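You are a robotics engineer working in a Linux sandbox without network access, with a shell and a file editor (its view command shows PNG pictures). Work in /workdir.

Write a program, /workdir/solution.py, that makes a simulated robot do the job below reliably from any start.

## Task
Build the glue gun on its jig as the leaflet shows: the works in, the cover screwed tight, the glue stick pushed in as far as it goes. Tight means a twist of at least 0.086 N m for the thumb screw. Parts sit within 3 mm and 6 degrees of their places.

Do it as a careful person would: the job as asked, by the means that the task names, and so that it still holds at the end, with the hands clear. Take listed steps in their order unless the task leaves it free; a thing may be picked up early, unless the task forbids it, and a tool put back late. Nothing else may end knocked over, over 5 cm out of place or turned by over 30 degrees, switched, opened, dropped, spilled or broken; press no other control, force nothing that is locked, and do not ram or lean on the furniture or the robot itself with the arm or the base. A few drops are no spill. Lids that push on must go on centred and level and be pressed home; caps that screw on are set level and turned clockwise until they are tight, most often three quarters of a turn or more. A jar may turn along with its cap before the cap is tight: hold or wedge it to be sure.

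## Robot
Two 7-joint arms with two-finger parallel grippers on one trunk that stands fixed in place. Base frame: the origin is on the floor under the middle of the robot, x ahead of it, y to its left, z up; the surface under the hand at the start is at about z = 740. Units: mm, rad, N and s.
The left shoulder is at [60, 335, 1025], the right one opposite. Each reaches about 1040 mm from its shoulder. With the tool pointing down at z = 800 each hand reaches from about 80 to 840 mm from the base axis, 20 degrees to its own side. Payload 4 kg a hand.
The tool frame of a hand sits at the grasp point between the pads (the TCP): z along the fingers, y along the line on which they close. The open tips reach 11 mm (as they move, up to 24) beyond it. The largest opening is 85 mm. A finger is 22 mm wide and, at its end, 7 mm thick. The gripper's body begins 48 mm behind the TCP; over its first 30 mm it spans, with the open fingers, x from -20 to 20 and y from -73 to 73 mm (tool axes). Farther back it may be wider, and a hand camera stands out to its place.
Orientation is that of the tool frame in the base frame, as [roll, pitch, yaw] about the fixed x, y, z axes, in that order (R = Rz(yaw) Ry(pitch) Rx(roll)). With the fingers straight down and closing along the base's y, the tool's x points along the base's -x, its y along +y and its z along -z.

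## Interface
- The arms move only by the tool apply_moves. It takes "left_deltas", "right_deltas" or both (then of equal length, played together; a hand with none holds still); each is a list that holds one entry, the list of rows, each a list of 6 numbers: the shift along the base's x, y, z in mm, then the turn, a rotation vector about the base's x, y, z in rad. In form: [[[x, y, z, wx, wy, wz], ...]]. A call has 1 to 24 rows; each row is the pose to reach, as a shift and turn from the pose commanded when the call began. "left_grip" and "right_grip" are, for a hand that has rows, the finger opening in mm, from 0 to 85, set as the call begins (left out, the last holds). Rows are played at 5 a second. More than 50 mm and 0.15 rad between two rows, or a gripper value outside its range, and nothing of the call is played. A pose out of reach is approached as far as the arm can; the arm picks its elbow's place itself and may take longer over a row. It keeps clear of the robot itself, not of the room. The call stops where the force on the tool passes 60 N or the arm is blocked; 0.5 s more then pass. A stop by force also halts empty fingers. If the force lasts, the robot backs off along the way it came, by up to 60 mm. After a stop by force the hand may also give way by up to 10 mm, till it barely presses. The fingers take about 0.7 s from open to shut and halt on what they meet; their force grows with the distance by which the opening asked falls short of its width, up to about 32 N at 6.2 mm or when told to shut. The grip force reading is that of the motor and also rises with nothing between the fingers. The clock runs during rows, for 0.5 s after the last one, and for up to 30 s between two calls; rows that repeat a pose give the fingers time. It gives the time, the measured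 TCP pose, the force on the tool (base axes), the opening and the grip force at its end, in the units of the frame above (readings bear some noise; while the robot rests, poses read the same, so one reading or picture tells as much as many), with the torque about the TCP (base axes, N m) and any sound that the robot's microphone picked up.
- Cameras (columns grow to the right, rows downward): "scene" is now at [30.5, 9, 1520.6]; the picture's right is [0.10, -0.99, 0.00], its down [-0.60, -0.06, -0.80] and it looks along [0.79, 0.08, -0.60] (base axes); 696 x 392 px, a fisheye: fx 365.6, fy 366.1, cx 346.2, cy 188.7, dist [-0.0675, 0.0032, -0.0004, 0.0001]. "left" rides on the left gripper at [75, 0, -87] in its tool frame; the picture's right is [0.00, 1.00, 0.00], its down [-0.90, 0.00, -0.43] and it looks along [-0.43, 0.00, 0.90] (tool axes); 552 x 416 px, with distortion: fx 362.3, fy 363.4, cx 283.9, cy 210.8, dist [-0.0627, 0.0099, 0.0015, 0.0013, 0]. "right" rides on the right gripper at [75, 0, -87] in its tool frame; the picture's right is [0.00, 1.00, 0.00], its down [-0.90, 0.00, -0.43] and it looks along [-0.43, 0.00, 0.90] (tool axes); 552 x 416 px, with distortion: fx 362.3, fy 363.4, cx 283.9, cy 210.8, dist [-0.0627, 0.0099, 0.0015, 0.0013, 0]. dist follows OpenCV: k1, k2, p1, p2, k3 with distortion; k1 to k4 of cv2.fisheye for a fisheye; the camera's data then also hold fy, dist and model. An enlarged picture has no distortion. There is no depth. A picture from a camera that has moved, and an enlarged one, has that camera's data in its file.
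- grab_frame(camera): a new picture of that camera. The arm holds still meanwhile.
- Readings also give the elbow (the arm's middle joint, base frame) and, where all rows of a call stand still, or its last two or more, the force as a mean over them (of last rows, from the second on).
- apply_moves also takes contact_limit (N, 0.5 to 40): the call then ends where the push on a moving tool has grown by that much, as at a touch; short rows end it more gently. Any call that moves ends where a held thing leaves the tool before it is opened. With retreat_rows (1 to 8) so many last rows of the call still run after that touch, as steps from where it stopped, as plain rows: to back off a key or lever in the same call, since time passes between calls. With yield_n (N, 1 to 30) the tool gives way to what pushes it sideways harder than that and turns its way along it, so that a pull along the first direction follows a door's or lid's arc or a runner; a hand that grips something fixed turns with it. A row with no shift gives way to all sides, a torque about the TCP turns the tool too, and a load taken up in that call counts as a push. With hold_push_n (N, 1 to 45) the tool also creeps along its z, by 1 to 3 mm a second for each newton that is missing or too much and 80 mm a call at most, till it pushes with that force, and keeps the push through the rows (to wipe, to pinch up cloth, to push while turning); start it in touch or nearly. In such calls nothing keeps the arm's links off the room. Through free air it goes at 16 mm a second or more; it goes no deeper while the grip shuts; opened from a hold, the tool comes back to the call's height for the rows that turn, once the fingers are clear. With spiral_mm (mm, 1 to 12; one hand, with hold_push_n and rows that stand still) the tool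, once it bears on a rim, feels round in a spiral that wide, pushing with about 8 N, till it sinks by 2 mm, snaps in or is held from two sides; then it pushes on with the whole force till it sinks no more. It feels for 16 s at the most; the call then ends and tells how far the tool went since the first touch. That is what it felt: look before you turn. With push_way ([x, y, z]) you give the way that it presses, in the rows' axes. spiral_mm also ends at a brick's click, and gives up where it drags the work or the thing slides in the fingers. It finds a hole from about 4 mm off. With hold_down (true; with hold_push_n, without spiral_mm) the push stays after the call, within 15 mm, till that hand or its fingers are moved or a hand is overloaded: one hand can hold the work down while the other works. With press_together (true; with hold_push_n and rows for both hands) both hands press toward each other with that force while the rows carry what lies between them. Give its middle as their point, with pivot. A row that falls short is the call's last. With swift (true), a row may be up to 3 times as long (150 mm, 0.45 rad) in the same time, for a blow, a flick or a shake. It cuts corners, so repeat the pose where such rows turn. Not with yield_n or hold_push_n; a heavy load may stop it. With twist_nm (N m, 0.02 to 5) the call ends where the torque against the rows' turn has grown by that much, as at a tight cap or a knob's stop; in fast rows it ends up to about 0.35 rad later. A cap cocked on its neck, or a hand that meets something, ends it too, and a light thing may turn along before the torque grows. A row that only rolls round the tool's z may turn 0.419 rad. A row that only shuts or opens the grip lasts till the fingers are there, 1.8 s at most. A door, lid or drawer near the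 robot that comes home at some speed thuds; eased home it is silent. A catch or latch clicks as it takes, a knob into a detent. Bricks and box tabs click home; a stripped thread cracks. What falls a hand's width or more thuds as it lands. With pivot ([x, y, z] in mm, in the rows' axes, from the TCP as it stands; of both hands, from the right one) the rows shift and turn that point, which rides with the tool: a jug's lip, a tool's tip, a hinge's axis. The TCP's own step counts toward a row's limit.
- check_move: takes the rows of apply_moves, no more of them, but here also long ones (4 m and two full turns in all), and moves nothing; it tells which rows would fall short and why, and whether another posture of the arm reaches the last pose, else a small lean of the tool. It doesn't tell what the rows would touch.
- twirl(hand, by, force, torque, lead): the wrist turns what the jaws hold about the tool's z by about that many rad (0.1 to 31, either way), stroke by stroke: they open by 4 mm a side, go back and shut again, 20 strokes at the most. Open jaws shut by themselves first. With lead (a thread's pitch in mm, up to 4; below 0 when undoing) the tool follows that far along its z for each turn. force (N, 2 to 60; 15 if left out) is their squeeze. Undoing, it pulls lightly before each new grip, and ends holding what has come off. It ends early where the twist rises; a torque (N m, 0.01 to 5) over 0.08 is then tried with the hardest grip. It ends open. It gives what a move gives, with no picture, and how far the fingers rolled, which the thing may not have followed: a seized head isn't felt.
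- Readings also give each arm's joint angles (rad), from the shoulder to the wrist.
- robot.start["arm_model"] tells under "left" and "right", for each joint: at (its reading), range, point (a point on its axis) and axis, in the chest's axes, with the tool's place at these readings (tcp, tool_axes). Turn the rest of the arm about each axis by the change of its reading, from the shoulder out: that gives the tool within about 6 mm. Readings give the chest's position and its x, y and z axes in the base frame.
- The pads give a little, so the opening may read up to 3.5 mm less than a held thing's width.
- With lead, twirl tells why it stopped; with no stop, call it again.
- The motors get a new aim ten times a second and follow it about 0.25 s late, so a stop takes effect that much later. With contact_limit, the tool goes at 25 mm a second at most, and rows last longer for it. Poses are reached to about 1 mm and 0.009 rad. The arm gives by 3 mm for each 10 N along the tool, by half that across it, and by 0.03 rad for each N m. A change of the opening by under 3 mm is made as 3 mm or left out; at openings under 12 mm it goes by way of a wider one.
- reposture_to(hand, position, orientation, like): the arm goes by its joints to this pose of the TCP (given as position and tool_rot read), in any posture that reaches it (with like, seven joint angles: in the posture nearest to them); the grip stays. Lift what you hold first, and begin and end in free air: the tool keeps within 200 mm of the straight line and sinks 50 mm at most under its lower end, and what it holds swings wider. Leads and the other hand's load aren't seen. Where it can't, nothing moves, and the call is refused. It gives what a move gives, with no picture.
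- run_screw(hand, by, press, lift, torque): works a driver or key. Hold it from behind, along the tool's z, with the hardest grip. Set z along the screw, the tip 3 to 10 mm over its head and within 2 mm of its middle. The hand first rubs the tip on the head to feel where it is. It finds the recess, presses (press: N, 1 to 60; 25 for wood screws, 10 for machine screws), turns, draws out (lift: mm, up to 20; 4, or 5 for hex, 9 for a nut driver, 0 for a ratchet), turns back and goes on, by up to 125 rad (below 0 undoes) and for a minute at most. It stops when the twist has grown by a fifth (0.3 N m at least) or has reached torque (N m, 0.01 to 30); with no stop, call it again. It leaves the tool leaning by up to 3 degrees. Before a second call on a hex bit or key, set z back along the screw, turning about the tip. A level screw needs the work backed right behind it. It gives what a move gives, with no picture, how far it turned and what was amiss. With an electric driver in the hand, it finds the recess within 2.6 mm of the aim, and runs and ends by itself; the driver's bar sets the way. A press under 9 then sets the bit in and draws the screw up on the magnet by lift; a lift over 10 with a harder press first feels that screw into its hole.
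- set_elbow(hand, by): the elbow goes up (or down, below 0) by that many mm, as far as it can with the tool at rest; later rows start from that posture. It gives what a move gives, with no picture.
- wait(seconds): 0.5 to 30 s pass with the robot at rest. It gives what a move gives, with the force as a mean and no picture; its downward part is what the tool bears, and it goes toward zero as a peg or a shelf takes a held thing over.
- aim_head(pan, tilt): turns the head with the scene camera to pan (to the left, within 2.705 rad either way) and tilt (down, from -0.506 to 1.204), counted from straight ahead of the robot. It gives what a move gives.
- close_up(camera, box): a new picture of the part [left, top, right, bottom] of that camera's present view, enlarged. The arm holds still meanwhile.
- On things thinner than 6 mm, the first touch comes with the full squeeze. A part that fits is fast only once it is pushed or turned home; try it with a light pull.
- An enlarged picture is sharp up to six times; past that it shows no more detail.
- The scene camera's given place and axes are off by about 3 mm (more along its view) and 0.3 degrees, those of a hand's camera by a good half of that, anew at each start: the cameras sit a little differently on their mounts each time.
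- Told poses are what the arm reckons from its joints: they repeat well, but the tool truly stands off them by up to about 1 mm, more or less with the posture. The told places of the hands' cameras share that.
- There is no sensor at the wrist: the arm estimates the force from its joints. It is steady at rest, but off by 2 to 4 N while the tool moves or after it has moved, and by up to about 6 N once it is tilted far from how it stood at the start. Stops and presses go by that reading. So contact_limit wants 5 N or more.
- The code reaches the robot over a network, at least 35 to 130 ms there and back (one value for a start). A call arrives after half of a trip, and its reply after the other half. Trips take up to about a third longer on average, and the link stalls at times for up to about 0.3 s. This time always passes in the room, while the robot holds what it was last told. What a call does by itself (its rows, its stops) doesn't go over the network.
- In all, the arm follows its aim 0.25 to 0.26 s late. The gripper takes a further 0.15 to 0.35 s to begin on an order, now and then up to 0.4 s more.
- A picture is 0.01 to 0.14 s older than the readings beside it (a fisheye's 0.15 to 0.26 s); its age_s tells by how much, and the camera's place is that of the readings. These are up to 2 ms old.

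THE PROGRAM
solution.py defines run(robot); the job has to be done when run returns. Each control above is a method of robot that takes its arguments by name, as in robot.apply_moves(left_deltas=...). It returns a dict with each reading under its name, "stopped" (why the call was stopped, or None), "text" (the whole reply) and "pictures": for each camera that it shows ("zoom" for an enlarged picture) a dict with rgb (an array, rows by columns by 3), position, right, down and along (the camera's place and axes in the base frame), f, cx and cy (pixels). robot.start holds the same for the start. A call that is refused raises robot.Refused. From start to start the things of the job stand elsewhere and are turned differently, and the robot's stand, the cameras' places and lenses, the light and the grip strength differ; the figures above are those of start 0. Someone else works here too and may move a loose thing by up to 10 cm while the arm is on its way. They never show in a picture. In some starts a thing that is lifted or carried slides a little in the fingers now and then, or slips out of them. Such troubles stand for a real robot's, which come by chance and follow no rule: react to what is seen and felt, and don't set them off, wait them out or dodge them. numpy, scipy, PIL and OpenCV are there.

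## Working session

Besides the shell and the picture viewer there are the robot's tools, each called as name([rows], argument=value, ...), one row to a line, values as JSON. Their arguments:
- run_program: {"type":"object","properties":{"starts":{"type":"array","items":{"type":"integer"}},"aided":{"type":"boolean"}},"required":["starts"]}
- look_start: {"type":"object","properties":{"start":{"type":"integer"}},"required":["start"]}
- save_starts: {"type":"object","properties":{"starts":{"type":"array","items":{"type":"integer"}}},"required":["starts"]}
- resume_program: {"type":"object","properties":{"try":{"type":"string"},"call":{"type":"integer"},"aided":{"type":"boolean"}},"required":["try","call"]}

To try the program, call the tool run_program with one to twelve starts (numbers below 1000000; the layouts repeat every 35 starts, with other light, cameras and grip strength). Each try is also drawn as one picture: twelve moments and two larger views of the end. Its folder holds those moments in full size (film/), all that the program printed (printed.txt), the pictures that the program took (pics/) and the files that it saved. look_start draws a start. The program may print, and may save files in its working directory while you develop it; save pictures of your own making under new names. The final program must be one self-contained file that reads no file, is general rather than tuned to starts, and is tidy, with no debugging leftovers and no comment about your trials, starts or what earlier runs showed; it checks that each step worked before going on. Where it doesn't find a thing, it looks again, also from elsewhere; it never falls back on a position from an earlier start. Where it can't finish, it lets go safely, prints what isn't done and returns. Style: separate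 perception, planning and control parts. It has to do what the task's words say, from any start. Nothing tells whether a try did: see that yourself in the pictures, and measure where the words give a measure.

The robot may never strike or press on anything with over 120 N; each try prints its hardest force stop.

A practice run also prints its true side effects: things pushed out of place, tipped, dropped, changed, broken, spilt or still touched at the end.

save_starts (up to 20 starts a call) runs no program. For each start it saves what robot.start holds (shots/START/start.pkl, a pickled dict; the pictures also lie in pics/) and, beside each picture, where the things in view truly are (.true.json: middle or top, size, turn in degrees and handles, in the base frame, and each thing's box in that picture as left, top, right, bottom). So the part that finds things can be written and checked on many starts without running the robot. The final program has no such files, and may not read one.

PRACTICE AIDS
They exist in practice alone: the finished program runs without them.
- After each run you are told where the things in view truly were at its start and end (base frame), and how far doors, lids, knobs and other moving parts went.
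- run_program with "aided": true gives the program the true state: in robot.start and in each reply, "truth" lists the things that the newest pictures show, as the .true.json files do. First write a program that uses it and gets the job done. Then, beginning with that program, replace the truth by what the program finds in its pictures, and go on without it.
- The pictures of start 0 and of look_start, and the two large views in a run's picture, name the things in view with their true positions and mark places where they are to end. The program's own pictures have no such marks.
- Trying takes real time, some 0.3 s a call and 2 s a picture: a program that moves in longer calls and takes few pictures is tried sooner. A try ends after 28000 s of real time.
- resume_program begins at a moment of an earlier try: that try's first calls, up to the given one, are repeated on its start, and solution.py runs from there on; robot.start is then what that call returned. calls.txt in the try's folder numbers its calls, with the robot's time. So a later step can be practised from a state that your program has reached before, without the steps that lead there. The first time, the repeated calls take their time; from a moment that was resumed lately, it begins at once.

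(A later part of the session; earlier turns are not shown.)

View /workdir/tmp/a.png

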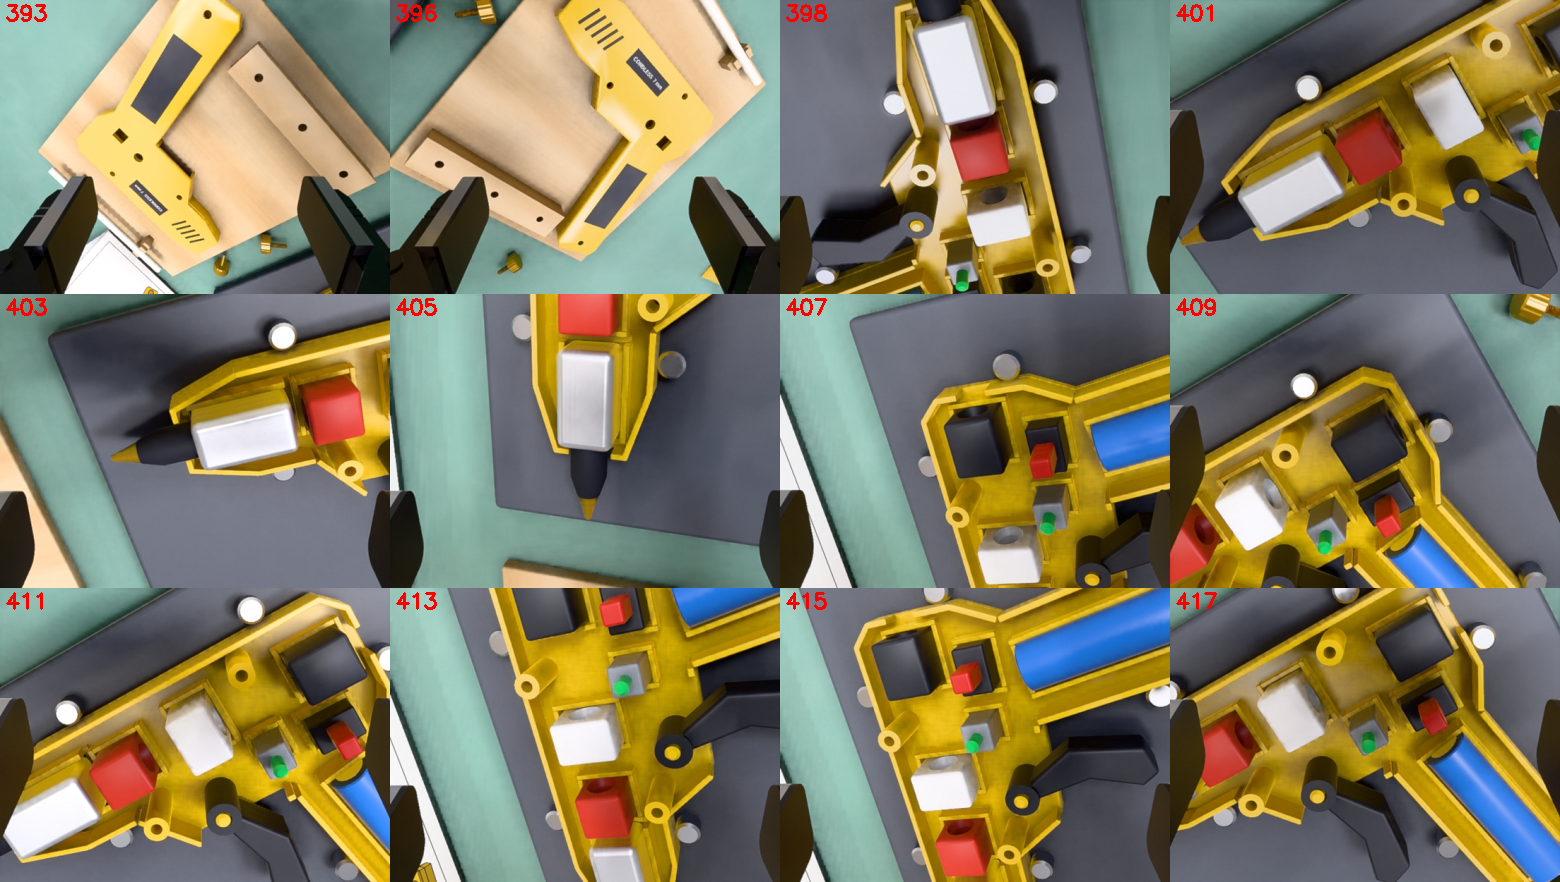

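```bash
cd /workdir && python - <<'E'
import cv2
im=cv2.imread('runs/063_start66/pics/000_scene.png');h,w=im.shape[:2]
cv2.imwrite('tmp/a.png',cv2.resize(im[int(h*.5):,int(w*.3):int(w*.85)],None,fx=3.5,fy=3.5,interpolation=cv2.INTER_CUBIC))
E
ls runs | sed 's/.*start//' | sort -n | uniq | tr '\n' ' '; echo; df -h /workdir | tail -1
```

```text
0 1 2 3 4 5 6 7 8 9 10 11 12 13 14 15 16 17 18 19 20 21 22 23 24 25 26 27 28 29 30 31 32 33 34 35 36 37 38 39 40 41 42 43 44 45 46 47 48 49 50 51 52 53 54 55 56 57 58 59 60 61 62 63 64 65 66 67 68 69 70 71 72 73 74 75 76 77 78 79 80 81 82 83 84 85 86 87 88 89 90 91 92 105 106 107 108 109 110 111 112 113 114 115 116 117 118 119 120 121 122 123 124 125 126 127 140 141 142 143 144 145 146 147 148 149 150 151 152 153 154 155 156 157 158 159 161 194 229 
/dev/vda        252G   19G   63G  24% /
```

View /workdir/tmp/a.png

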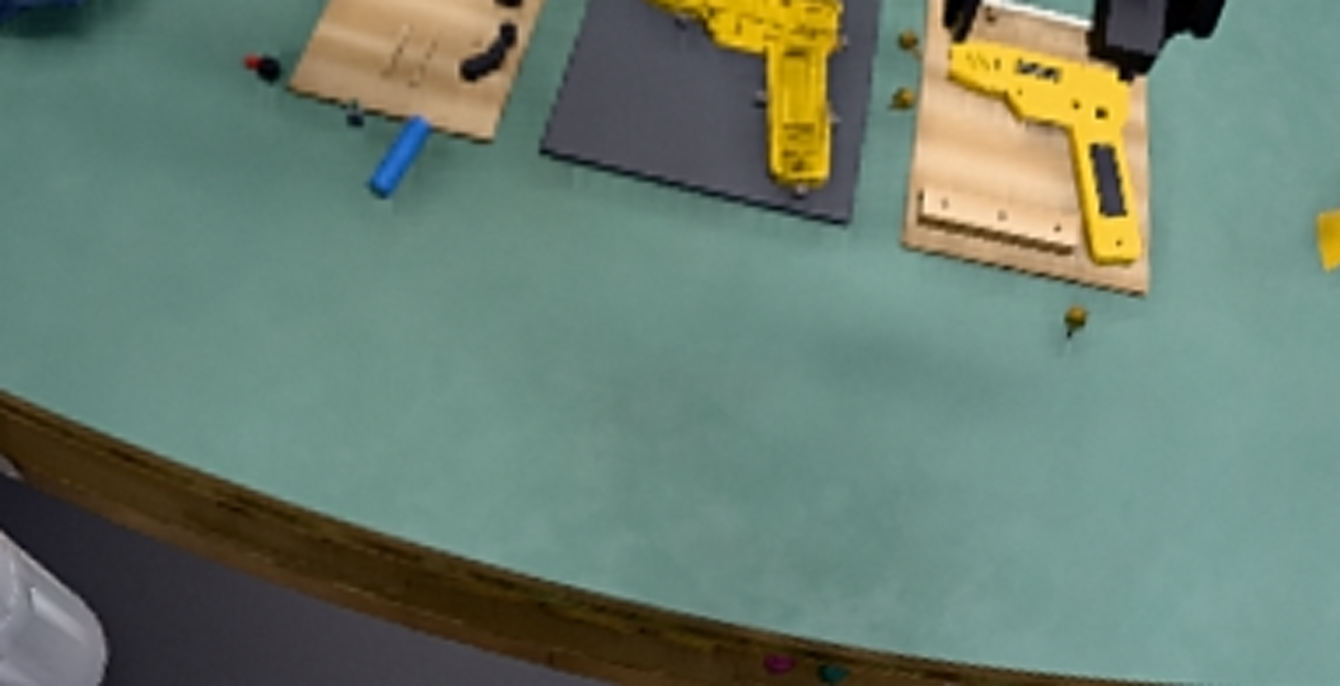

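run_program(starts=[350,351,352,353,354,355,356,357,358,359,360,361])

```text
start 350: the program ran to its end; ended at 1689 s after 820 calls; force stops 0; side effects: none; picture: runs/064_start350/film.png
truly, at the start (base frame, mm): heater middle [777.0, 152.0, 758.0], turned 60.0 degrees; red stick sleeve middle [744.0, 289.0, 758.0], turned 174.0 degrees; white feed carriage middle [750.0, 231.0, 758.0], turned 49.0 degrees; black stick guide middle [696.0, 171.0, 758.0], turned 14.0 degrees; glue gun trigger middle [534.0, 193.0, 748.0], turned -168.0 degrees; power switch middle [616.0, 318.0, 746.0], turned -149.0 degrees; pilot light module middle [779.0, 288.0, 761.0], turned 73.0 degrees; battery cell middle [515.0, 66.0, 749.0], turned 125.0 degrees; charging module middle [573.0, 304.0, 745.0], turned 164.0 degrees; glue gun cover middle [666.0, -278.0, 755.0], turned -90.0 degrees; long glue stick middle [799.0, -275.0, 763.0], turned -90.0 degrees; thumb screw middle [588.0, -171.0, 749.0], turned 166.0 degrees; thumb screw middle [593.0, -245.0, 761.0], turned -90.0 degrees; thumb screw middle [547.0, -279.0, 748.0], turned -144.0 degrees; left gun parts board middle [678.0, 210.0, 748.0], turned -90.0 degrees; glue gun jig middle [678.0, -20.0, 750.0], turned -90.0 degrees
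truly, at the end (base frame, mm): heater middle [739.0, 51.0, 767.0], turned -89.0 degrees; red stick sleeve middle [740.0, 1.0, 767.0], turned 90.0 degrees; white feed carriage middle [740.0, -30.0, 767.0], turned 90.0 degrees; black stick guide middle [740.0, -80.0, 767.0], turned 91.0 degrees; glue gun trigger middle [687.0, -28.0, 765.0], turned -89.0 degrees; power switch middle [716.0, -74.0, 771.0], turned 90.0 degrees; pilot light module middle [719.0, -50.0, 770.0], turned 90.0 degrees; battery cell middle [667.0, -77.0, 766.0], turned 101.0 degrees; charging module middle [619.0, -86.0, 766.0], turned 101.0 degrees; glue gun cover middle [672.0, -26.0, 774.0], turned -89.0 degrees; thumb screw middle [754.0, -54.0, 779.0], turned -94.0 degrees; thumb screw middle [718.0, 0.0, 779.0], turned -34.0 degrees; denim shorts middle [647.0, 564.0, 773.0], its own corners (two of the hem, then the upper outer ends) [[637.0, 519.0, 741.0], [767.0, 527.0, 741.0], [765.0, 632.0, 746.0], [617.0, 657.0, 742.0]], the middle of its top edge [723.0, 584.0, 741.0], 18% lying open; right gun parts board middle [688.0, -275.0, 752.0], turned -90.0 degrees
The screw 1 has slipped out of the fingers; looking for it.
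The screw 3 has slipped out of the fingers; looking for it.

start 351: the program ran to its end; ended at 2202 s after 1305 calls; force stops 0; side effects: gun lower was pushed out of place; picture: runs/064_start351/film.png
truly, at the start (base frame, mm): heater middle [703.0, 132.0, 758.0], turned -90.0 degrees; red stick sleeve middle [619.0, 225.0, 758.0], turned -90.0 degrees; white feed carriage middle [650.0, 155.0, 758.0], turned -90.0 degrees; black stick guide middle [590.0, 59.0, 749.0], turned -15.0 degrees; glue gun trigger middle [476.0, 159.0, 748.0], turned -162.0 degrees; power switch middle [577.0, 207.0, 762.0], turned 122.0 degrees; pilot light module middle [723.0, 200.0, 761.0], turned -95.0 degrees; battery cell middle [526.0, 63.0, 749.0], turned -90.0 degrees; charging module middle [548.0, 210.0, 757.0], turned -90.0 degrees; glue gun cover middle [616.0, -328.0, 755.0], turned -90.0 degrees; long glue stick middle [749.0, -325.0, 763.0], turned -90.0 degrees; thumb screw middle [644.0, -196.0, 748.0], turned 22.0 degrees; thumb screw middle [543.0, -295.0, 761.0], turned -90.0 degrees; thumb screw middle [473.0, -325.0, 748.0], turned 25.0 degrees; left gun parts board middle [628.0, 160.0, 748.0], turned -90.0 degrees; right gun parts board middle [638.0, -325.0, 752.0], turned -90.0 degrees
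truly, at the end (base frame, mm): heater middle [643.0, 21.0, 768.0], turned -101.0 degrees; red stick sleeve middle [634.0, -27.0, 772.0], turned 79.0 degrees; white feed carriage middle [628.0, -58.0, 774.0], turned -101.0 degrees; black stick guide middle [619.0, -107.0, 777.0], turned 79.0 degrees; glue gun trigger middle [578.0, -43.0, 767.0], turned -109.0 degrees; power switch middle [596.0, -95.0, 778.0], turned -101.0 degrees; pilot light module middle [604.0, -73.0, 777.0], turned 170.0 degrees; battery cell middle [548.0, -90.0, 770.0], turned -88.0 degrees; charging module middle [499.0, -89.0, 766.0], turned 90.0 degrees; glue gun cover middle [564.0, -41.0, 775.0], turned -101.0 degrees; long glue stick middle [749.0, -325.0, 763.0], turned -90.0 degrees; thumb screw middle [703.0, -157.0, 760.0], turned 3.0 degrees; thumb screw middle [697.0, -119.0, 760.0], turned -178.0 degrees; thumb screw middle [612.0, -24.0, 782.0], turned 124.0 degrees; denim shorts middle [597.0, 514.0, 773.0], its own corners (two of the hem, then the upper outer ends) [[587.0, 468.0, 741.0], [717.0, 477.0, 741.0], [715.0, 582.0, 746.0], [567.0, 607.0, 742.0]], the middle of its top edge [673.0, 534.0, 741.0], 18% lying open; right gun parts board middle [638.0, -325.0, 752.0], turned -90.0 degrees
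Stopped: the screw 2 does not get to its place. Not done: the screw 2, the screw 3, the glue stick
Stopped: the trigger is not to be seen. Not done: the last check of the trigger

start 352: the program ran to its end; ended at 1472 s after 731 calls; force stops 0; side effects: none; picture: runs/064_start352/film.png
truly, at the start (base frame, mm): heater middle [689.0, 196.0, 758.0], turned -85.0 degrees; red stick sleeve middle [747.0, 296.0, 750.0], turned 99.0 degrees; white feed carriage middle [634.0, 216.0, 758.0], turned -85.0 degrees; black stick guide middle [654.0, 144.0, 758.0], turned 168.0 degrees; glue gun trigger middle [469.0, 25.0, 748.0], turned 106.0 degrees; power switch middle [747.0, 127.0, 754.0], turned 102.0 degrees; pilot light module middle [685.0, 300.0, 761.0], turned -127.0 degrees; battery cell middle [519.0, 187.0, 757.0], turned -96.0 degrees; charging module middle [648.0, 273.0, 757.0], turned -85.0 degrees; glue gun cover middle [616.0, -278.0, 755.0], turned -90.0 degrees; long glue stick middle [749.0, -275.0, 763.0], turned -90.0 degrees; thumb screw middle [543.0, -200.0, 761.0], turned -90.0 degrees; thumb screw middle [709.0, -174.0, 750.0], turned 22.0 degrees; thumb screw middle [501.0, -294.0, 751.0], turned 72.0 degrees; left gun parts board middle [612.0, 219.0, 748.0], turned -85.0 degrees; right gun parts board middle [638.0, -275.0, 752.0], turned -90.0 degrees
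truly, at the end (base frame, mm): heater middle [690.0, 51.0, 767.0], turned -89.0 degrees; red stick sleeve middle [690.0, 1.0, 767.0], turned 91.0 degrees; white feed carriage middle [690.0, -31.0, 767.0], turned 91.0 degrees; black stick guide middle [690.0, -80.0, 767.0], turned 90.0 degrees; glue gun trigger middle [637.0, -28.0, 765.0], turned -90.0 degrees; power switch middle [666.0, -74.0, 771.0], turned 91.0 degrees; pilot light module middle [669.0, -51.0, 770.0], turned -179.0 degrees; battery cell middle [617.0, -77.0, 766.0], turned 101.0 degrees; charging module middle [569.0, -86.0, 766.0], turned 101.0 degrees; glue gun cover middle [623.0, -26.0, 774.0], turned -90.0 degrees; thumb screw middle [704.0, -54.0, 779.0], turned -121.0 degrees; thumb screw middle [668.0, -1.0, 779.0], turned 130.0 degrees; denim shorts middle [597.0, 564.0, 773.0], its own corners (two of the hem, then the upper outer ends) [[587.0, 518.0, 741.0], [717.0, 527.0, 741.0], [715.0, 632.0, 746.0], [567.0, 657.0, 742.0]], the middle of its top edge [673.0, 584.0, 741.0], 18% lying open; right gun parts board middle [638.0, -275.0, 752.0], turned -90.0 degrees; left gun parts board middle [612.0, 219.0, 748.0], turned -85.0 degrees; yellow backdrop cloth middle [632.0, -657.0, 767.0], its own corners [[569.0, -553.0, 741.0], [634.0, -613.0, 741.0], [693.0, -711.0, 769.0], [672.0, -604.0, 757.0]], 18% lying open

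start 353: the program ran to its end; ended at 1392 s after 719 calls; force stops 0; side effects: none; picture: runs/064_start353/film.png
truly, at the start (base frame, mm): heater middle [720.0, 127.0, 758.0], turned -123.0 degrees; red stick sleeve middle [563.0, 197.0, 758.0], turned 15.0 degrees; white feed carriage middle [621.0, 149.0, 758.0], turned 59.0 degrees; black stick guide middle [650.0, 105.0, 758.0], turned -90.0 degrees; glue gun trigger middle [576.0, 110.0, 756.0], turned -90.0 degrees; power switch middle [665.0, 269.0, 746.0], turned 14.0 degrees; pilot light module middle [722.0, 193.0, 761.0], turned 16.0 degrees; battery cell middle [469.0, 137.0, 749.0], turned -92.0 degrees; charging module middle [524.0, 198.0, 757.0], turned -57.0 degrees; glue gun cover middle [616.0, -328.0, 755.0], turned -90.0 degrees; long glue stick middle [749.0, -325.0, 763.0], turned -90.0 degrees; thumb screw middle [543.0, -250.0, 761.0], turned -90.0 degrees; thumb screw middle [543.0, -295.0, 761.0], turned -90.0 degrees; thumb screw middle [479.0, -366.0, 748.0], turned 142.0 degrees; left gun parts board middle [628.0, 160.0, 748.0], turned -90.0 degrees; right gun parts board middle [638.0, -325.0, 752.0], turned -90.0 degrees
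truly, at the end (base frame, mm): heater middle [690.0, 1.0, 767.0], turned -89.0 degrees; red stick sleeve middle [690.0, -49.0, 767.0], turned 91.0 degrees; white feed carriage middle [690.0, -80.0, 767.0], turned 90.0 degrees; black stick guide middle [690.0, -130.0, 767.0], turned -90.0 degrees; glue gun trigger middle [637.0, -78.0, 765.0], turned -89.0 degrees; power switch middle [667.0, -123.0, 771.0], turned -90.0 degrees; pilot light module middle [670.0, -100.0, 770.0], turned 0.0 degrees; battery cell middle [617.0, -127.0, 766.0], turned -79.0 degrees; charging module middle [570.0, -136.0, 766.0], turned 101.0 degrees; glue gun cover middle [624.0, -76.0, 774.0], turned -89.0 degrees; thumb screw middle [704.0, -104.0, 779.0], turned 76.0 degrees; thumb screw middle [668.0, -50.0, 779.0], turned 100.0 degrees; denim shorts middle [597.0, 514.0, 773.0], its own corners (two of the hem, then the upper outer ends) [[587.0, 468.0, 741.0], [717.0, 477.0, 741.0], [715.0, 582.0, 746.0], [567.0, 607.0, 742.0]], the middle of its top edge [673.0, 534.0, 741.0], 18% lying open; right gun parts board middle [638.0, -325.0, 752.0], turned -90.0 degrees; left gun parts board middle [628.0, 160.0, 748.0], turned -90.0 degrees

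start 354: the program ran to its end; ended at 4804 s after 2352 calls; force stops 0; side effects: gun lower was pushed out of place; picture: runs/064_start354/film.png
truly, at the start (base frame, mm): heater middle [732.0, 203.0, 758.0], turned 75.0 degrees; red stick sleeve middle [682.0, 319.0, 749.0], turned -167.0 degrees; white feed carriage middle [681.0, 205.0, 758.0], turned 145.0 degrees; black stick guide middle [650.0, 155.0, 758.0], turned -90.0 degrees; glue gun trigger middle [474.0, 100.0, 748.0], turned -74.0 degrees; power switch middle [530.0, 247.0, 762.0], turned -146.0 degrees; pilot light module middle [700.0, 260.0, 761.0], turned -90.0 degrees; battery cell middle [499.0, 178.0, 754.0], turned 101.0 degrees; charging module middle [540.0, 312.0, 745.0], turned -168.0 degrees; glue gun cover middle [622.0, -284.0, 755.0], turned -87.0 degrees; long glue stick middle [756.0, -274.0, 763.0], turned -87.0 degrees; thumb screw middle [546.0, -209.0, 761.0], turned -87.0 degrees; thumb screw middle [534.0, -171.0, 748.0], turned 13.0 degrees; thumb screw middle [489.0, -370.0, 748.0], turned 173.0 degrees; glue gun housing middle [623.0, -27.0, 765.0], turned -90.0 degrees; right gun parts board middle [644.0, -279.0, 752.0], turned -87.0 degrees
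truly, at the end (base frame, mm): heater middle [294.0, 76.0, 755.0], turned -45.0 degrees; red stick sleeve middle [328.0, 41.0, 755.0], turned 135.0 degrees; white feed carriage middle [350.0, 19.0, 755.0], turned 135.0 degrees; black stick guide middle [387.0, -16.0, 755.0], turned -45.0 degrees; glue gun trigger middle [302.0, -4.0, 753.0], turned -86.0 degrees; power switch middle [364.0, -28.0, 759.0], turned 135.0 degrees; pilot light module middle [349.0, -10.0, 758.0], turned -45.0 degrees; battery cell middle [332.0, -65.0, 754.0], turned 145.0 degrees; charging module middle [303.0, -106.0, 754.0], turned -35.0 degrees; glue gun cover middle [300.0, -25.0, 762.0], turned -45.0 degrees; denim shorts middle [597.0, 564.0, 773.0], its own corners (two of the hem, then the upper outer ends) [[587.0, 518.0, 741.0], [717.0, 527.0, 741.0], [715.0, 632.0, 746.0], [567.0, 657.0, 742.0]], the middle of its top edge [673.0, 584.0, 741.0], 18% lying open; right gun parts board middle [645.0, -318.0, 752.0], turned -77.0 degrees; left gun parts board middle [628.0, 210.0, 748.0], turned -90.0 degrees; yellow backdrop cloth middle [632.0, -657.0, 767.0], its own corners [[569.0, -553.0, 741.0], [634.0, -613.0, 741.0], [693.0, -711.0, 769.0], [672.0, -604.0, 757.0]], 18% lying open
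The heater has slipped out of the fingers; looking for it.
The charging module has slipped out of the fingers; looking for it.
The cell has slipped out of the fingers; looking for it.
The stick has slipped out of the fingers; looking for it.
The stick has slipped out of the fingers; looking for it.
The stick has slipped out of the fingers; looking for it.
The stick has slipped out of the fingers; looking for it.
The stick has slipped out of the fingers; looking for it.
Stopped: the stick is nowhere to be seen. Not done: the glue stick
Stopped: the trigger is not to be seen. Not done: the last check of the trigger

start 355: the program ran to its end; ended at 1679 s after 864 calls; force stops 0; side effects: none; picture: runs/064_start355/film.png
truly, at the start (base frame, mm): heater middle [733.0, 230.0, 758.0], turned -153.0 degrees; red stick sleeve middle [586.0, 317.0, 749.0], turned -172.0 degrees; white feed carriage middle [683.0, 164.0, 758.0], turned -176.0 degrees; black stick guide middle [637.0, 111.0, 751.0], turned 163.0 degrees; glue gun trigger middle [465.0, 168.0, 748.0], turned 152.0 degrees; power switch middle [766.0, 267.0, 746.0], turned 73.0 degrees; pilot light module middle [698.0, 286.0, 761.0], turned -27.0 degrees; battery cell middle [563.0, 107.0, 749.0], turned -94.0 degrees; charging module middle [533.0, 284.0, 757.0], turned -114.0 degrees; glue gun cover middle [616.0, -279.0, 755.0], turned -90.0 degrees; long glue stick middle [749.0, -275.0, 763.0], turned -90.0 degrees; thumb screw middle [561.0, -161.0, 748.0], turned -3.0 degrees; thumb screw middle [543.0, -245.0, 761.0], turned -90.0 degrees; thumb screw middle [482.0, -330.0, 748.0], turned 14.0 degrees; left gun parts board middle [628.0, 210.0, 748.0], turned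 -90.0 degrees; glue gun jig middle [628.0, -20.0, 750.0], turned -90.0 degrees
truly, at the end (base frame, mm): heater middle [689.0, 51.0, 767.0], turned -89.0 degrees; red stick sleeve middle [690.0, 1.0, 767.0], turned 90.0 degrees; white feed carriage middle [690.0, -30.0, 767.0], turned 90.0 degrees; black stick guide middle [690.0, -80.0, 767.0], turned -90.0 degrees; glue gun trigger middle [637.0, -29.0, 765.0], turned -89.0 degrees; power switch middle [667.0, -74.0, 771.0], turned 90.0 degrees; pilot light module middle [670.0, -50.0, 770.0], turned -90.0 degrees; battery cell middle [617.0, -77.0, 766.0], turned -79.0 degrees; charging module middle [570.0, -87.0, 766.0], turned 101.0 degrees; glue gun cover middle [623.0, -26.0, 774.0], turned -89.0 degrees; thumb screw middle [704.0, -54.0, 779.0], turned 98.0 degrees; thumb screw middle [668.0, -1.0, 779.0], turned 50.0 degrees; denim shorts middle [597.0, 564.0, 773.0], its own corners (two of the hem, then the upper outer ends) [[587.0, 518.0, 741.0], [717.0, 527.0, 741.0], [715.0, 632.0, 746.0], [567.0, 657.0, 742.0]], the middle of its top edge [673.0, 584.0, 741.0], 18% lying open; right gun parts board middle [638.0, -275.0, 752.0], turned -90.0 degrees; left gun parts board middle [628.0, 210.0, 748.0], turned -90.0 degrees; yellow backdrop cloth middle [632.0, -658.0, 767.0], its own corners [[569.0, -553.0, 741.0], [634.0, -614.0, 741.0], [693.0, -711.0, 769.0], [671.0, -604.0, 757.0]], 18% lying open
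The screw 2 has slipped out of the fingers; looking for it.

start 356: the program ran to its end; ended at 1632 s after 812 calls; force stops 0; side effects: none; picture: runs/064_start356/film.png
truly, at the start (base frame, mm): heater middle [753.0, 282.0, 758.0], turned -90.0 degrees; red stick sleeve middle [641.0, 361.0, 758.0], turned -4.0 degrees; white feed carriage middle [702.0, 325.0, 758.0], turned 71.0 degrees; black stick guide middle [711.0, 253.0, 758.0], turned -26.0 degrees; glue gun trigger middle [511.0, 240.0, 748.0], turned 92.0 degrees; power switch middle [747.0, 389.0, 762.0], turned 112.0 degrees; pilot light module middle [774.0, 371.0, 761.0], turned -89.0 degrees; battery cell middle [623.0, 311.0, 757.0], turned -90.0 degrees; charging module middle [671.0, 369.0, 757.0], turned -98.0 degrees; glue gun cover middle [666.0, -179.0, 755.0], turned -90.0 degrees; long glue stick middle [799.0, -175.0, 763.0], turned -90.0 degrees; thumb screw middle [741.0, -66.0, 748.0], turned -43.0 degrees; thumb screw middle [593.0, -145.0, 761.0], turned -90.0 degrees; thumb screw middle [504.0, -222.0, 748.0], turned -67.0 degrees; left gun parts board middle [678.0, 310.0, 748.0], turned -90.0 degrees; glue gun jig middle [678.0, 80.0, 750.0], turned -90.0 degrees
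truly, at the end (base frame, mm): heater middle [739.0, 151.0, 767.0], turned -89.0 degrees; red stick sleeve middle [739.0, 101.0, 767.0], turned -89.0 degrees; white feed carriage middle [740.0, 70.0, 767.0], turned -89.0 degrees; black stick guide middle [741.0, 20.0, 767.0], turned -89.0 degrees; glue gun trigger middle [687.0, 72.0, 765.0], turned -91.0 degrees; power switch middle [716.0, 26.0, 771.0], turned 91.0 degrees; pilot light module middle [719.0, 50.0, 770.0], turned -179.0 degrees; battery cell middle [667.0, 22.0, 766.0], turned -79.0 degrees; charging module middle [619.0, 14.0, 766.0], turned 101.0 degrees; glue gun cover middle [673.0, 73.0, 774.0], turned -89.0 degrees; long glue stick middle [741.0, 41.0, 767.0], turned -88.0 degrees; thumb screw middle [754.0, 46.0, 779.0], turned 67.0 degrees; thumb screw middle [718.0, 99.0, 779.0], turned -114.0 degrees; left gun parts board middle [678.0, 310.0, 748.0], turned -90.0 degrees; denim shorts middle [647.0, 664.0, 773.0], its own corners (two of the hem, then the upper outer ends) [[637.0, 618.0, 741.0], [767.0, 627.0, 741.0], [765.0, 732.0, 746.0], [617.0, 757.0, 742.0]], the middle of its top edge [723.0, 684.0, 741.0], 18% lying open

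start 357: the program ran to its end; ended at 1834 s after 899 calls; force stops 0; side effects: none; picture: runs/064_start357/film.png
truly, at the start (base frame, mm): heater middle [724.0, 212.0, 758.0], turned -12.0 degrees; red stick sleeve middle [581.0, 285.0, 758.0], turned -5.0 degrees; white feed carriage middle [633.0, 214.0, 758.0], turned 103.0 degrees; black stick guide middle [711.0, 166.0, 758.0], turned 177.0 degrees; glue gun trigger middle [552.0, 170.0, 756.0], turned 102.0 degrees; power switch middle [704.0, 261.0, 762.0], turned 74.0 degrees; pilot light module middle [617.0, 299.0, 745.0], turned -130.0 degrees; battery cell middle [485.0, 190.0, 749.0], turned -155.0 degrees; charging module middle [504.0, 253.0, 745.0], turned 60.0 degrees; glue gun cover middle [616.0, -278.0, 755.0], turned -90.0 degrees; long glue stick middle [749.0, -275.0, 763.0], turned -90.0 degrees; thumb screw middle [543.0, -200.0, 761.0], turned -90.0 degrees; thumb screw middle [628.0, -158.0, 748.0], turned -85.0 degrees; thumb screw middle [471.0, -287.0, 748.0], turned 34.0 degrees; right gun parts board middle [638.0, -275.0, 752.0], turned -90.0 degrees; glue gun housing middle [623.0, -27.0, 765.0], turned -90.0 degrees
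truly, at the end (base frame, mm): heater middle [689.0, 51.0, 767.0], turned -89.0 degrees; red stick sleeve middle [690.0, 1.0, 767.0], turned -89.0 degrees; white feed carriage middle [690.0, -30.0, 767.0], turned -89.0 degrees; black stick guide middle [690.0, -80.0, 767.0], turned -90.0 degrees; glue gun trigger middle [637.0, -28.0, 765.0], turned -89.0 degrees; power switch middle [666.0, -74.0, 771.0], turned 91.0 degrees; pilot light module middle [669.0, -50.0, 770.0], turned 1.0 degrees; battery cell middle [617.0, -76.0, 766.0], turned 101.0 degrees; charging module middle [569.0, -86.0, 766.0], turned 101.0 degrees; glue gun cover middle [622.0, -27.0, 774.0], turned -89.0 degrees; long glue stick middle [690.0, -59.0, 767.0], turned -91.0 degrees; thumb screw middle [549.0, -90.0, 779.0], turned 147.0 degrees; thumb screw middle [704.0, -54.0, 779.0], turned 74.0 degrees; thumb screw middle [668.0, 0.0, 779.0], turned 12.0 degrees; denim shorts middle [597.0, 564.0, 773.0], its own corners (two of the hem, then the upper outer ends) [[587.0, 518.0, 741.0], [717.0, 527.0, 741.0], [715.0, 632.0, 746.0], [567.0, 657.0, 742.0]], the middle of its top edge [673.0, 584.0, 741.0], 18% lying open; right gun parts board middle [638.0, -275.0, 752.0], turned -90.0 degrees

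start 358: the program ran to its end; ended at 1719 s after 850 calls; force stops 0; side effects: none; picture: runs/064_start358/film.png
truly, at the start (base frame, mm): heater middle [785.0, 241.0, 758.0], turned -132.0 degrees; red stick sleeve middle [640.0, 359.0, 749.0], turned -140.0 degrees; white feed carriage middle [729.0, 223.0, 758.0], turned 32.0 degrees; black stick guide middle [727.0, 164.0, 749.0], turned -18.0 degrees; glue gun trigger middle [563.0, 228.0, 754.0], turned -51.0 degrees; power switch middle [587.0, 307.0, 762.0], turned -180.0 degrees; pilot light module middle [715.0, 298.0, 761.0], turned 64.0 degrees; battery cell middle [536.0, 111.0, 749.0], turned 10.0 degrees; charging module middle [741.0, 354.0, 749.0], turned 0.0 degrees; glue gun cover middle [643.0, -229.0, 755.0], turned -102.0 degrees; long glue stick middle [773.0, -253.0, 763.0], turned -102.0 degrees; thumb screw middle [653.0, -105.0, 748.0], turned 78.0 degrees; thumb screw middle [711.0, -122.0, 748.0], turned 94.0 degrees; thumb screw middle [557.0, -336.0, 748.0], turned -62.0 degrees; left gun parts board middle [678.0, 260.0, 748.0], turned -90.0 degrees; glue gun jig middle [678.0, 30.0, 750.0], turned -90.0 degrees
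truly, at the end (base frame, mm): heater middle [739.0, 101.0, 767.0], turned -89.0 degrees; red stick sleeve middle [740.0, 51.0, 767.0], turned 91.0 degrees; white feed carriage middle [741.0, 20.0, 767.0], turned 91.0 degrees; black stick guide middle [741.0, -30.0, 767.0], turned -90.0 degrees; glue gun trigger middle [687.0, 22.0, 765.0], turned -91.0 degrees; power switch middle [717.0, -24.0, 771.0], turned 91.0 degrees; pilot light module middle [719.0, 0.0, 770.0], turned 1.0 degrees; battery cell middle [667.0, -28.0, 766.0], turned -79.0 degrees; charging module middle [620.0, -37.0, 766.0], turned -79.0 degrees; glue gun cover middle [674.0, 23.0, 774.0], turned -89.0 degrees; thumb screw middle [718.0, 49.0, 779.0], turned 72.0 degrees; thumb screw middle [599.0, -40.0, 779.0], turned -173.0 degrees; thumb screw middle [754.0, -4.0, 779.0], turned -22.0 degrees; denim shorts middle [647.0, 614.0, 773.0], its own corners (two of the hem, then the upper outer ends) [[637.0, 568.0, 741.0], [767.0, 577.0, 741.0], [765.0, 682.0, 746.0], [617.0, 707.0, 742.0]], the middle of its top edge [723.0, 634.0, 741.0], 18% lying open; right gun parts board middle [665.0, -230.0, 752.0], turned -102.0 degrees

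start 359: the program ran to its end; ended at 1697 s after 879 calls; force stops 0; side effects: none; picture: runs/064_start359/film.png
truly, at the start (base frame, mm): heater middle [715.0, 143.0, 758.0], turned 106.0 degrees; red stick sleeve middle [765.0, 230.0, 749.0], turned 78.0 degrees; white feed carriage middle [701.0, 82.0, 758.0], turned 65.0 degrees; black stick guide middle [629.0, 174.0, 758.0], turned -78.0 degrees; glue gun trigger middle [561.0, 87.0, 756.0], turned 10.0 degrees; power switch middle [696.0, 239.0, 762.0], turned 128.0 degrees; pilot light module middle [700.0, 210.0, 761.0], turned -90.0 degrees; battery cell middle [485.0, 103.0, 749.0], turned -54.0 degrees; charging module middle [533.0, 258.0, 745.0], turned -4.0 degrees; glue gun cover middle [616.0, -328.0, 755.0], turned -90.0 degrees; long glue stick middle [749.0, -325.0, 763.0], turned -90.0 degrees; thumb screw middle [561.0, -209.0, 748.0], turned 67.0 degrees; thumb screw middle [696.0, -214.0, 748.0], turned -152.0 degrees; thumb screw middle [483.0, -375.0, 748.0], turned 28.0 degrees; right gun parts board middle [638.0, -325.0, 752.0], turned -90.0 degrees; left gun parts board middle [628.0, 160.0, 748.0], turned -90.0 degrees
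truly, at the end (base frame, mm): heater middle [689.0, 1.0, 767.0], turned -89.0 degrees; red stick sleeve middle [690.0, -49.0, 767.0], turned -89.0 degrees; white feed carriage middle [690.0, -80.0, 767.0], turned 89.0 degrees; black stick guide middle [690.0, -130.0, 767.0], turned -89.0 degrees; glue gun trigger middle [637.0, -78.0, 765.0], turned -89.0 degrees; power switch middle [666.0, -124.0, 771.0], turned 91.0 degrees; pilot light module middle [669.0, -100.0, 770.0], turned -179.0 degrees; battery cell middle [617.0, -127.0, 766.0], turned -79.0 degrees; charging module middle [569.0, -137.0, 766.0], turned -79.0 degrees; glue gun cover middle [623.0, -77.0, 774.0], turned -89.0 degrees; thumb screw middle [704.0, -104.0, 779.0], turned 151.0 degrees; thumb screw middle [668.0, -50.0, 779.0], turned 90.0 degrees; denim shorts middle [597.0, 514.0, 773.0], its own corners (two of the hem, then the upper outer ends) [[587.0, 468.0, 741.0], [717.0, 477.0, 741.0], [715.0, 582.0, 746.0], [567.0, 607.0, 742.0]], the middle of its top edge [673.0, 534.0, 741.0], 18% lying open; right gun parts board middle [638.0, -325.0, 752.0], turned -90.0 degrees; left gun parts board middle [628.0, 160.0, 748.0], turned -90.0 degrees

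start 360: the program ran to its end; ended at 1749 s after 839 calls; force stops 0; side effects: none; picture: runs/064_start360/film.png
truly, at the start (base frame, mm): heater middle [754.0, 194.0, 758.0], turned -144.0 degrees; red stick sleeve middle [768.0, 361.0, 749.0], turned 166.0 degrees; white feed carriage middle [767.0, 279.0, 758.0], turned 172.0 degrees; black stick guide middle [646.0, 192.0, 758.0], turned 20.0 degrees; glue gun trigger middle [594.0, 192.0, 756.0], turned -4.0 degrees; power switch middle [627.0, 394.0, 754.0], turned 116.0 degrees; pilot light module middle [702.0, 315.0, 761.0], turned -159.0 degrees; battery cell middle [623.0, 261.0, 757.0], turned -90.0 degrees; charging module middle [625.0, 309.0, 757.0], turned 167.0 degrees; glue gun cover middle [666.0, -228.0, 755.0], turned -90.0 degrees; long glue stick middle [799.0, -225.0, 763.0], turned -90.0 degrees; thumb screw middle [702.0, -118.0, 748.0], turned -24.0 degrees; thumb screw middle [593.0, -195.0, 761.0], turned -90.0 degrees; thumb screw middle [503.0, -237.0, 748.0], turned 62.0 degrees; left gun parts board middle [678.0, 260.0, 748.0], turned -90.0 degrees; right gun parts board middle [688.0, -225.0, 752.0], turned -90.0 degrees
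truly, at the end (base frame, mm): heater middle [740.0, 101.0, 767.0], turned -89.0 degrees; red stick sleeve middle [740.0, 51.0, 767.0], turned 91.0 degrees; white feed carriage middle [740.0, 20.0, 767.0], turned 91.0 degrees; black stick guide middle [740.0, -30.0, 767.0], turned 90.0 degrees; glue gun trigger middle [688.0, 21.0, 765.0], turned -87.0 degrees; power switch middle [717.0, -23.0, 771.0], turned -89.0 degrees; pilot light module middle [720.0, 0.0, 770.0], turned -179.0 degrees; battery cell middle [667.0, -27.0, 766.0], turned 101.0 degrees; charging module middle [619.0, -36.0, 766.0], turned -78.0 degrees; glue gun cover middle [673.0, 23.0, 774.0], turned -89.0 degrees; thumb screw middle [754.0, -4.0, 779.0], turned 81.0 degrees; thumb screw middle [718.0, 49.0, 779.0], turned 112.0 degrees; denim shorts middle [647.0, 614.0, 773.0], its own corners (two of the hem, then the upper outer ends) [[637.0, 569.0, 741.0], [767.0, 577.0, 741.0], [765.0, 682.0, 746.0], [617.0, 707.0, 742.0]], the middle of its top edge [723.0, 634.0, 741.0], 18% lying open

start 361: the program ran to its end; ended at 1813 s after 855 calls; force stops 0; side effects: none; picture: runs/064_start361/film.png
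truly, at the start (base frame, mm): heater middle [734.0, 235.0, 758.0], turned -116.0 degrees; red stick sleeve middle [730.0, 317.0, 758.0], turned -5.0 degrees; white feed carriage middle [652.0, 283.0, 758.0], turned 9.0 degrees; black stick guide middle [637.0, 191.0, 758.0], turned -135.0 degrees; glue gun trigger middle [469.0, 121.0, 748.0], turned -31.0 degrees; power switch middle [490.0, 294.0, 746.0], turned 91.0 degrees; pilot light module middle [591.0, 358.0, 745.0], turned -26.0 degrees; battery cell middle [573.0, 261.0, 757.0], turned -90.0 degrees; charging module middle [585.0, 310.0, 757.0], turned -152.0 degrees; glue gun cover middle [611.0, -229.0, 755.0], turned -87.0 degrees; long glue stick middle [743.0, -218.0, 763.0], turned -87.0 degrees; thumb screw middle [533.0, -155.0, 761.0], turned -87.0 degrees; thumb screw middle [649.0, -113.0, 748.0], turned -16.0 degrees; thumb screw middle [539.0, -245.0, 761.0], turned -87.0 degrees; left gun parts board middle [628.0, 260.0, 748.0], turned -90.0 degrees; glue gun jig middle [628.0, 30.0, 750.0], turned -90.0 degrees
truly, at the end (base frame, mm): heater middle [690.0, 101.0, 767.0], turned -89.0 degrees; red stick sleeve middle [690.0, 51.0, 767.0], turned -89.0 degrees; white feed carriage middle [690.0, 20.0, 767.0], turned 91.0 degrees; black stick guide middle [690.0, -31.0, 767.0], turned 90.0 degrees; glue gun trigger middle [637.0, 21.0, 765.0], turned -88.0 degrees; power switch middle [667.0, -23.0, 771.0], turned -90.0 degrees; pilot light module middle [669.0, 0.0, 770.0], turned -89.0 degrees; battery cell middle [617.0, -27.0, 766.0], turned 101.0 degrees; charging module middle [570.0, -37.0, 766.0], turned 101.0 degrees; glue gun cover middle [623.0, 23.0, 774.0], turned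 -89.0 degrees; long glue stick middle [690.0, -9.0, 767.0], turned -90.0 degrees; thumb screw middle [668.0, 49.0, 779.0], turned 85.0 degrees; thumb screw middle [704.0, -4.0, 779.0], turned -88.0 degrees; denim shorts middle [597.0, 614.0, 773.0], its own corners (two of the hem, then the upper outer ends) [[587.0, 568.0, 741.0], [717.0, 577.0, 741.0], [715.0, 682.0, 746.0], [567.0, 707.0, 742.0]], the middle of its top edge [673.0, 634.0, 741.0], 18% lying open; right gun parts board middle [633.0, -224.0, 752.0], turned -87.0 degrees; left gun parts board middle [628.0, 260.0, 748.0], turned -90.0 degrees
The cover has slipped out of the fingers; looking for it.
The cover has slipped out of the fingers; looking for it.
```

```bash
cd /workdir && cp solution.py old/solution_063.py && cp -r src old/src_063
head -5 runs/064_start351/calls.txt; wc -l src/*; ls runs/064_start351/film runs/064_start354/film
```

```text
1 2.6 s apply_moves
2 5.2 s apply_moves
3 5.3 s close_up
4 6.7 s apply_moves
5 6.7 s close_up
    19 src/00_head.py
   267 src/10_geometry.py
   290 src/20_models.py
   141 src/30_vision.py
   217 src/35_match.py
   433 src/40_survey.py
   431 src/50_planning.py
   180 src/60_control.py
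   674 src/70_job.py
  2652 total
runs/064_start351/film:
00_0s.png
01_55s.png
02_115s.png
03_204s.png
04_323s.png
05_517s.png
06_728s.png
07_944s.png
08_1168s.png
09_1443s.png
10_1794s.png
11_2202s.png

runs/064_start354/film:
00_0s.png
01_93s.png
02_249s.png
03_475s.png
04_816s.png
05_1117s.png
06_1720s.png
07_2351s.png
08_2893s.png
09_3381s.png
10_4160s.png
11_4804s.png
```

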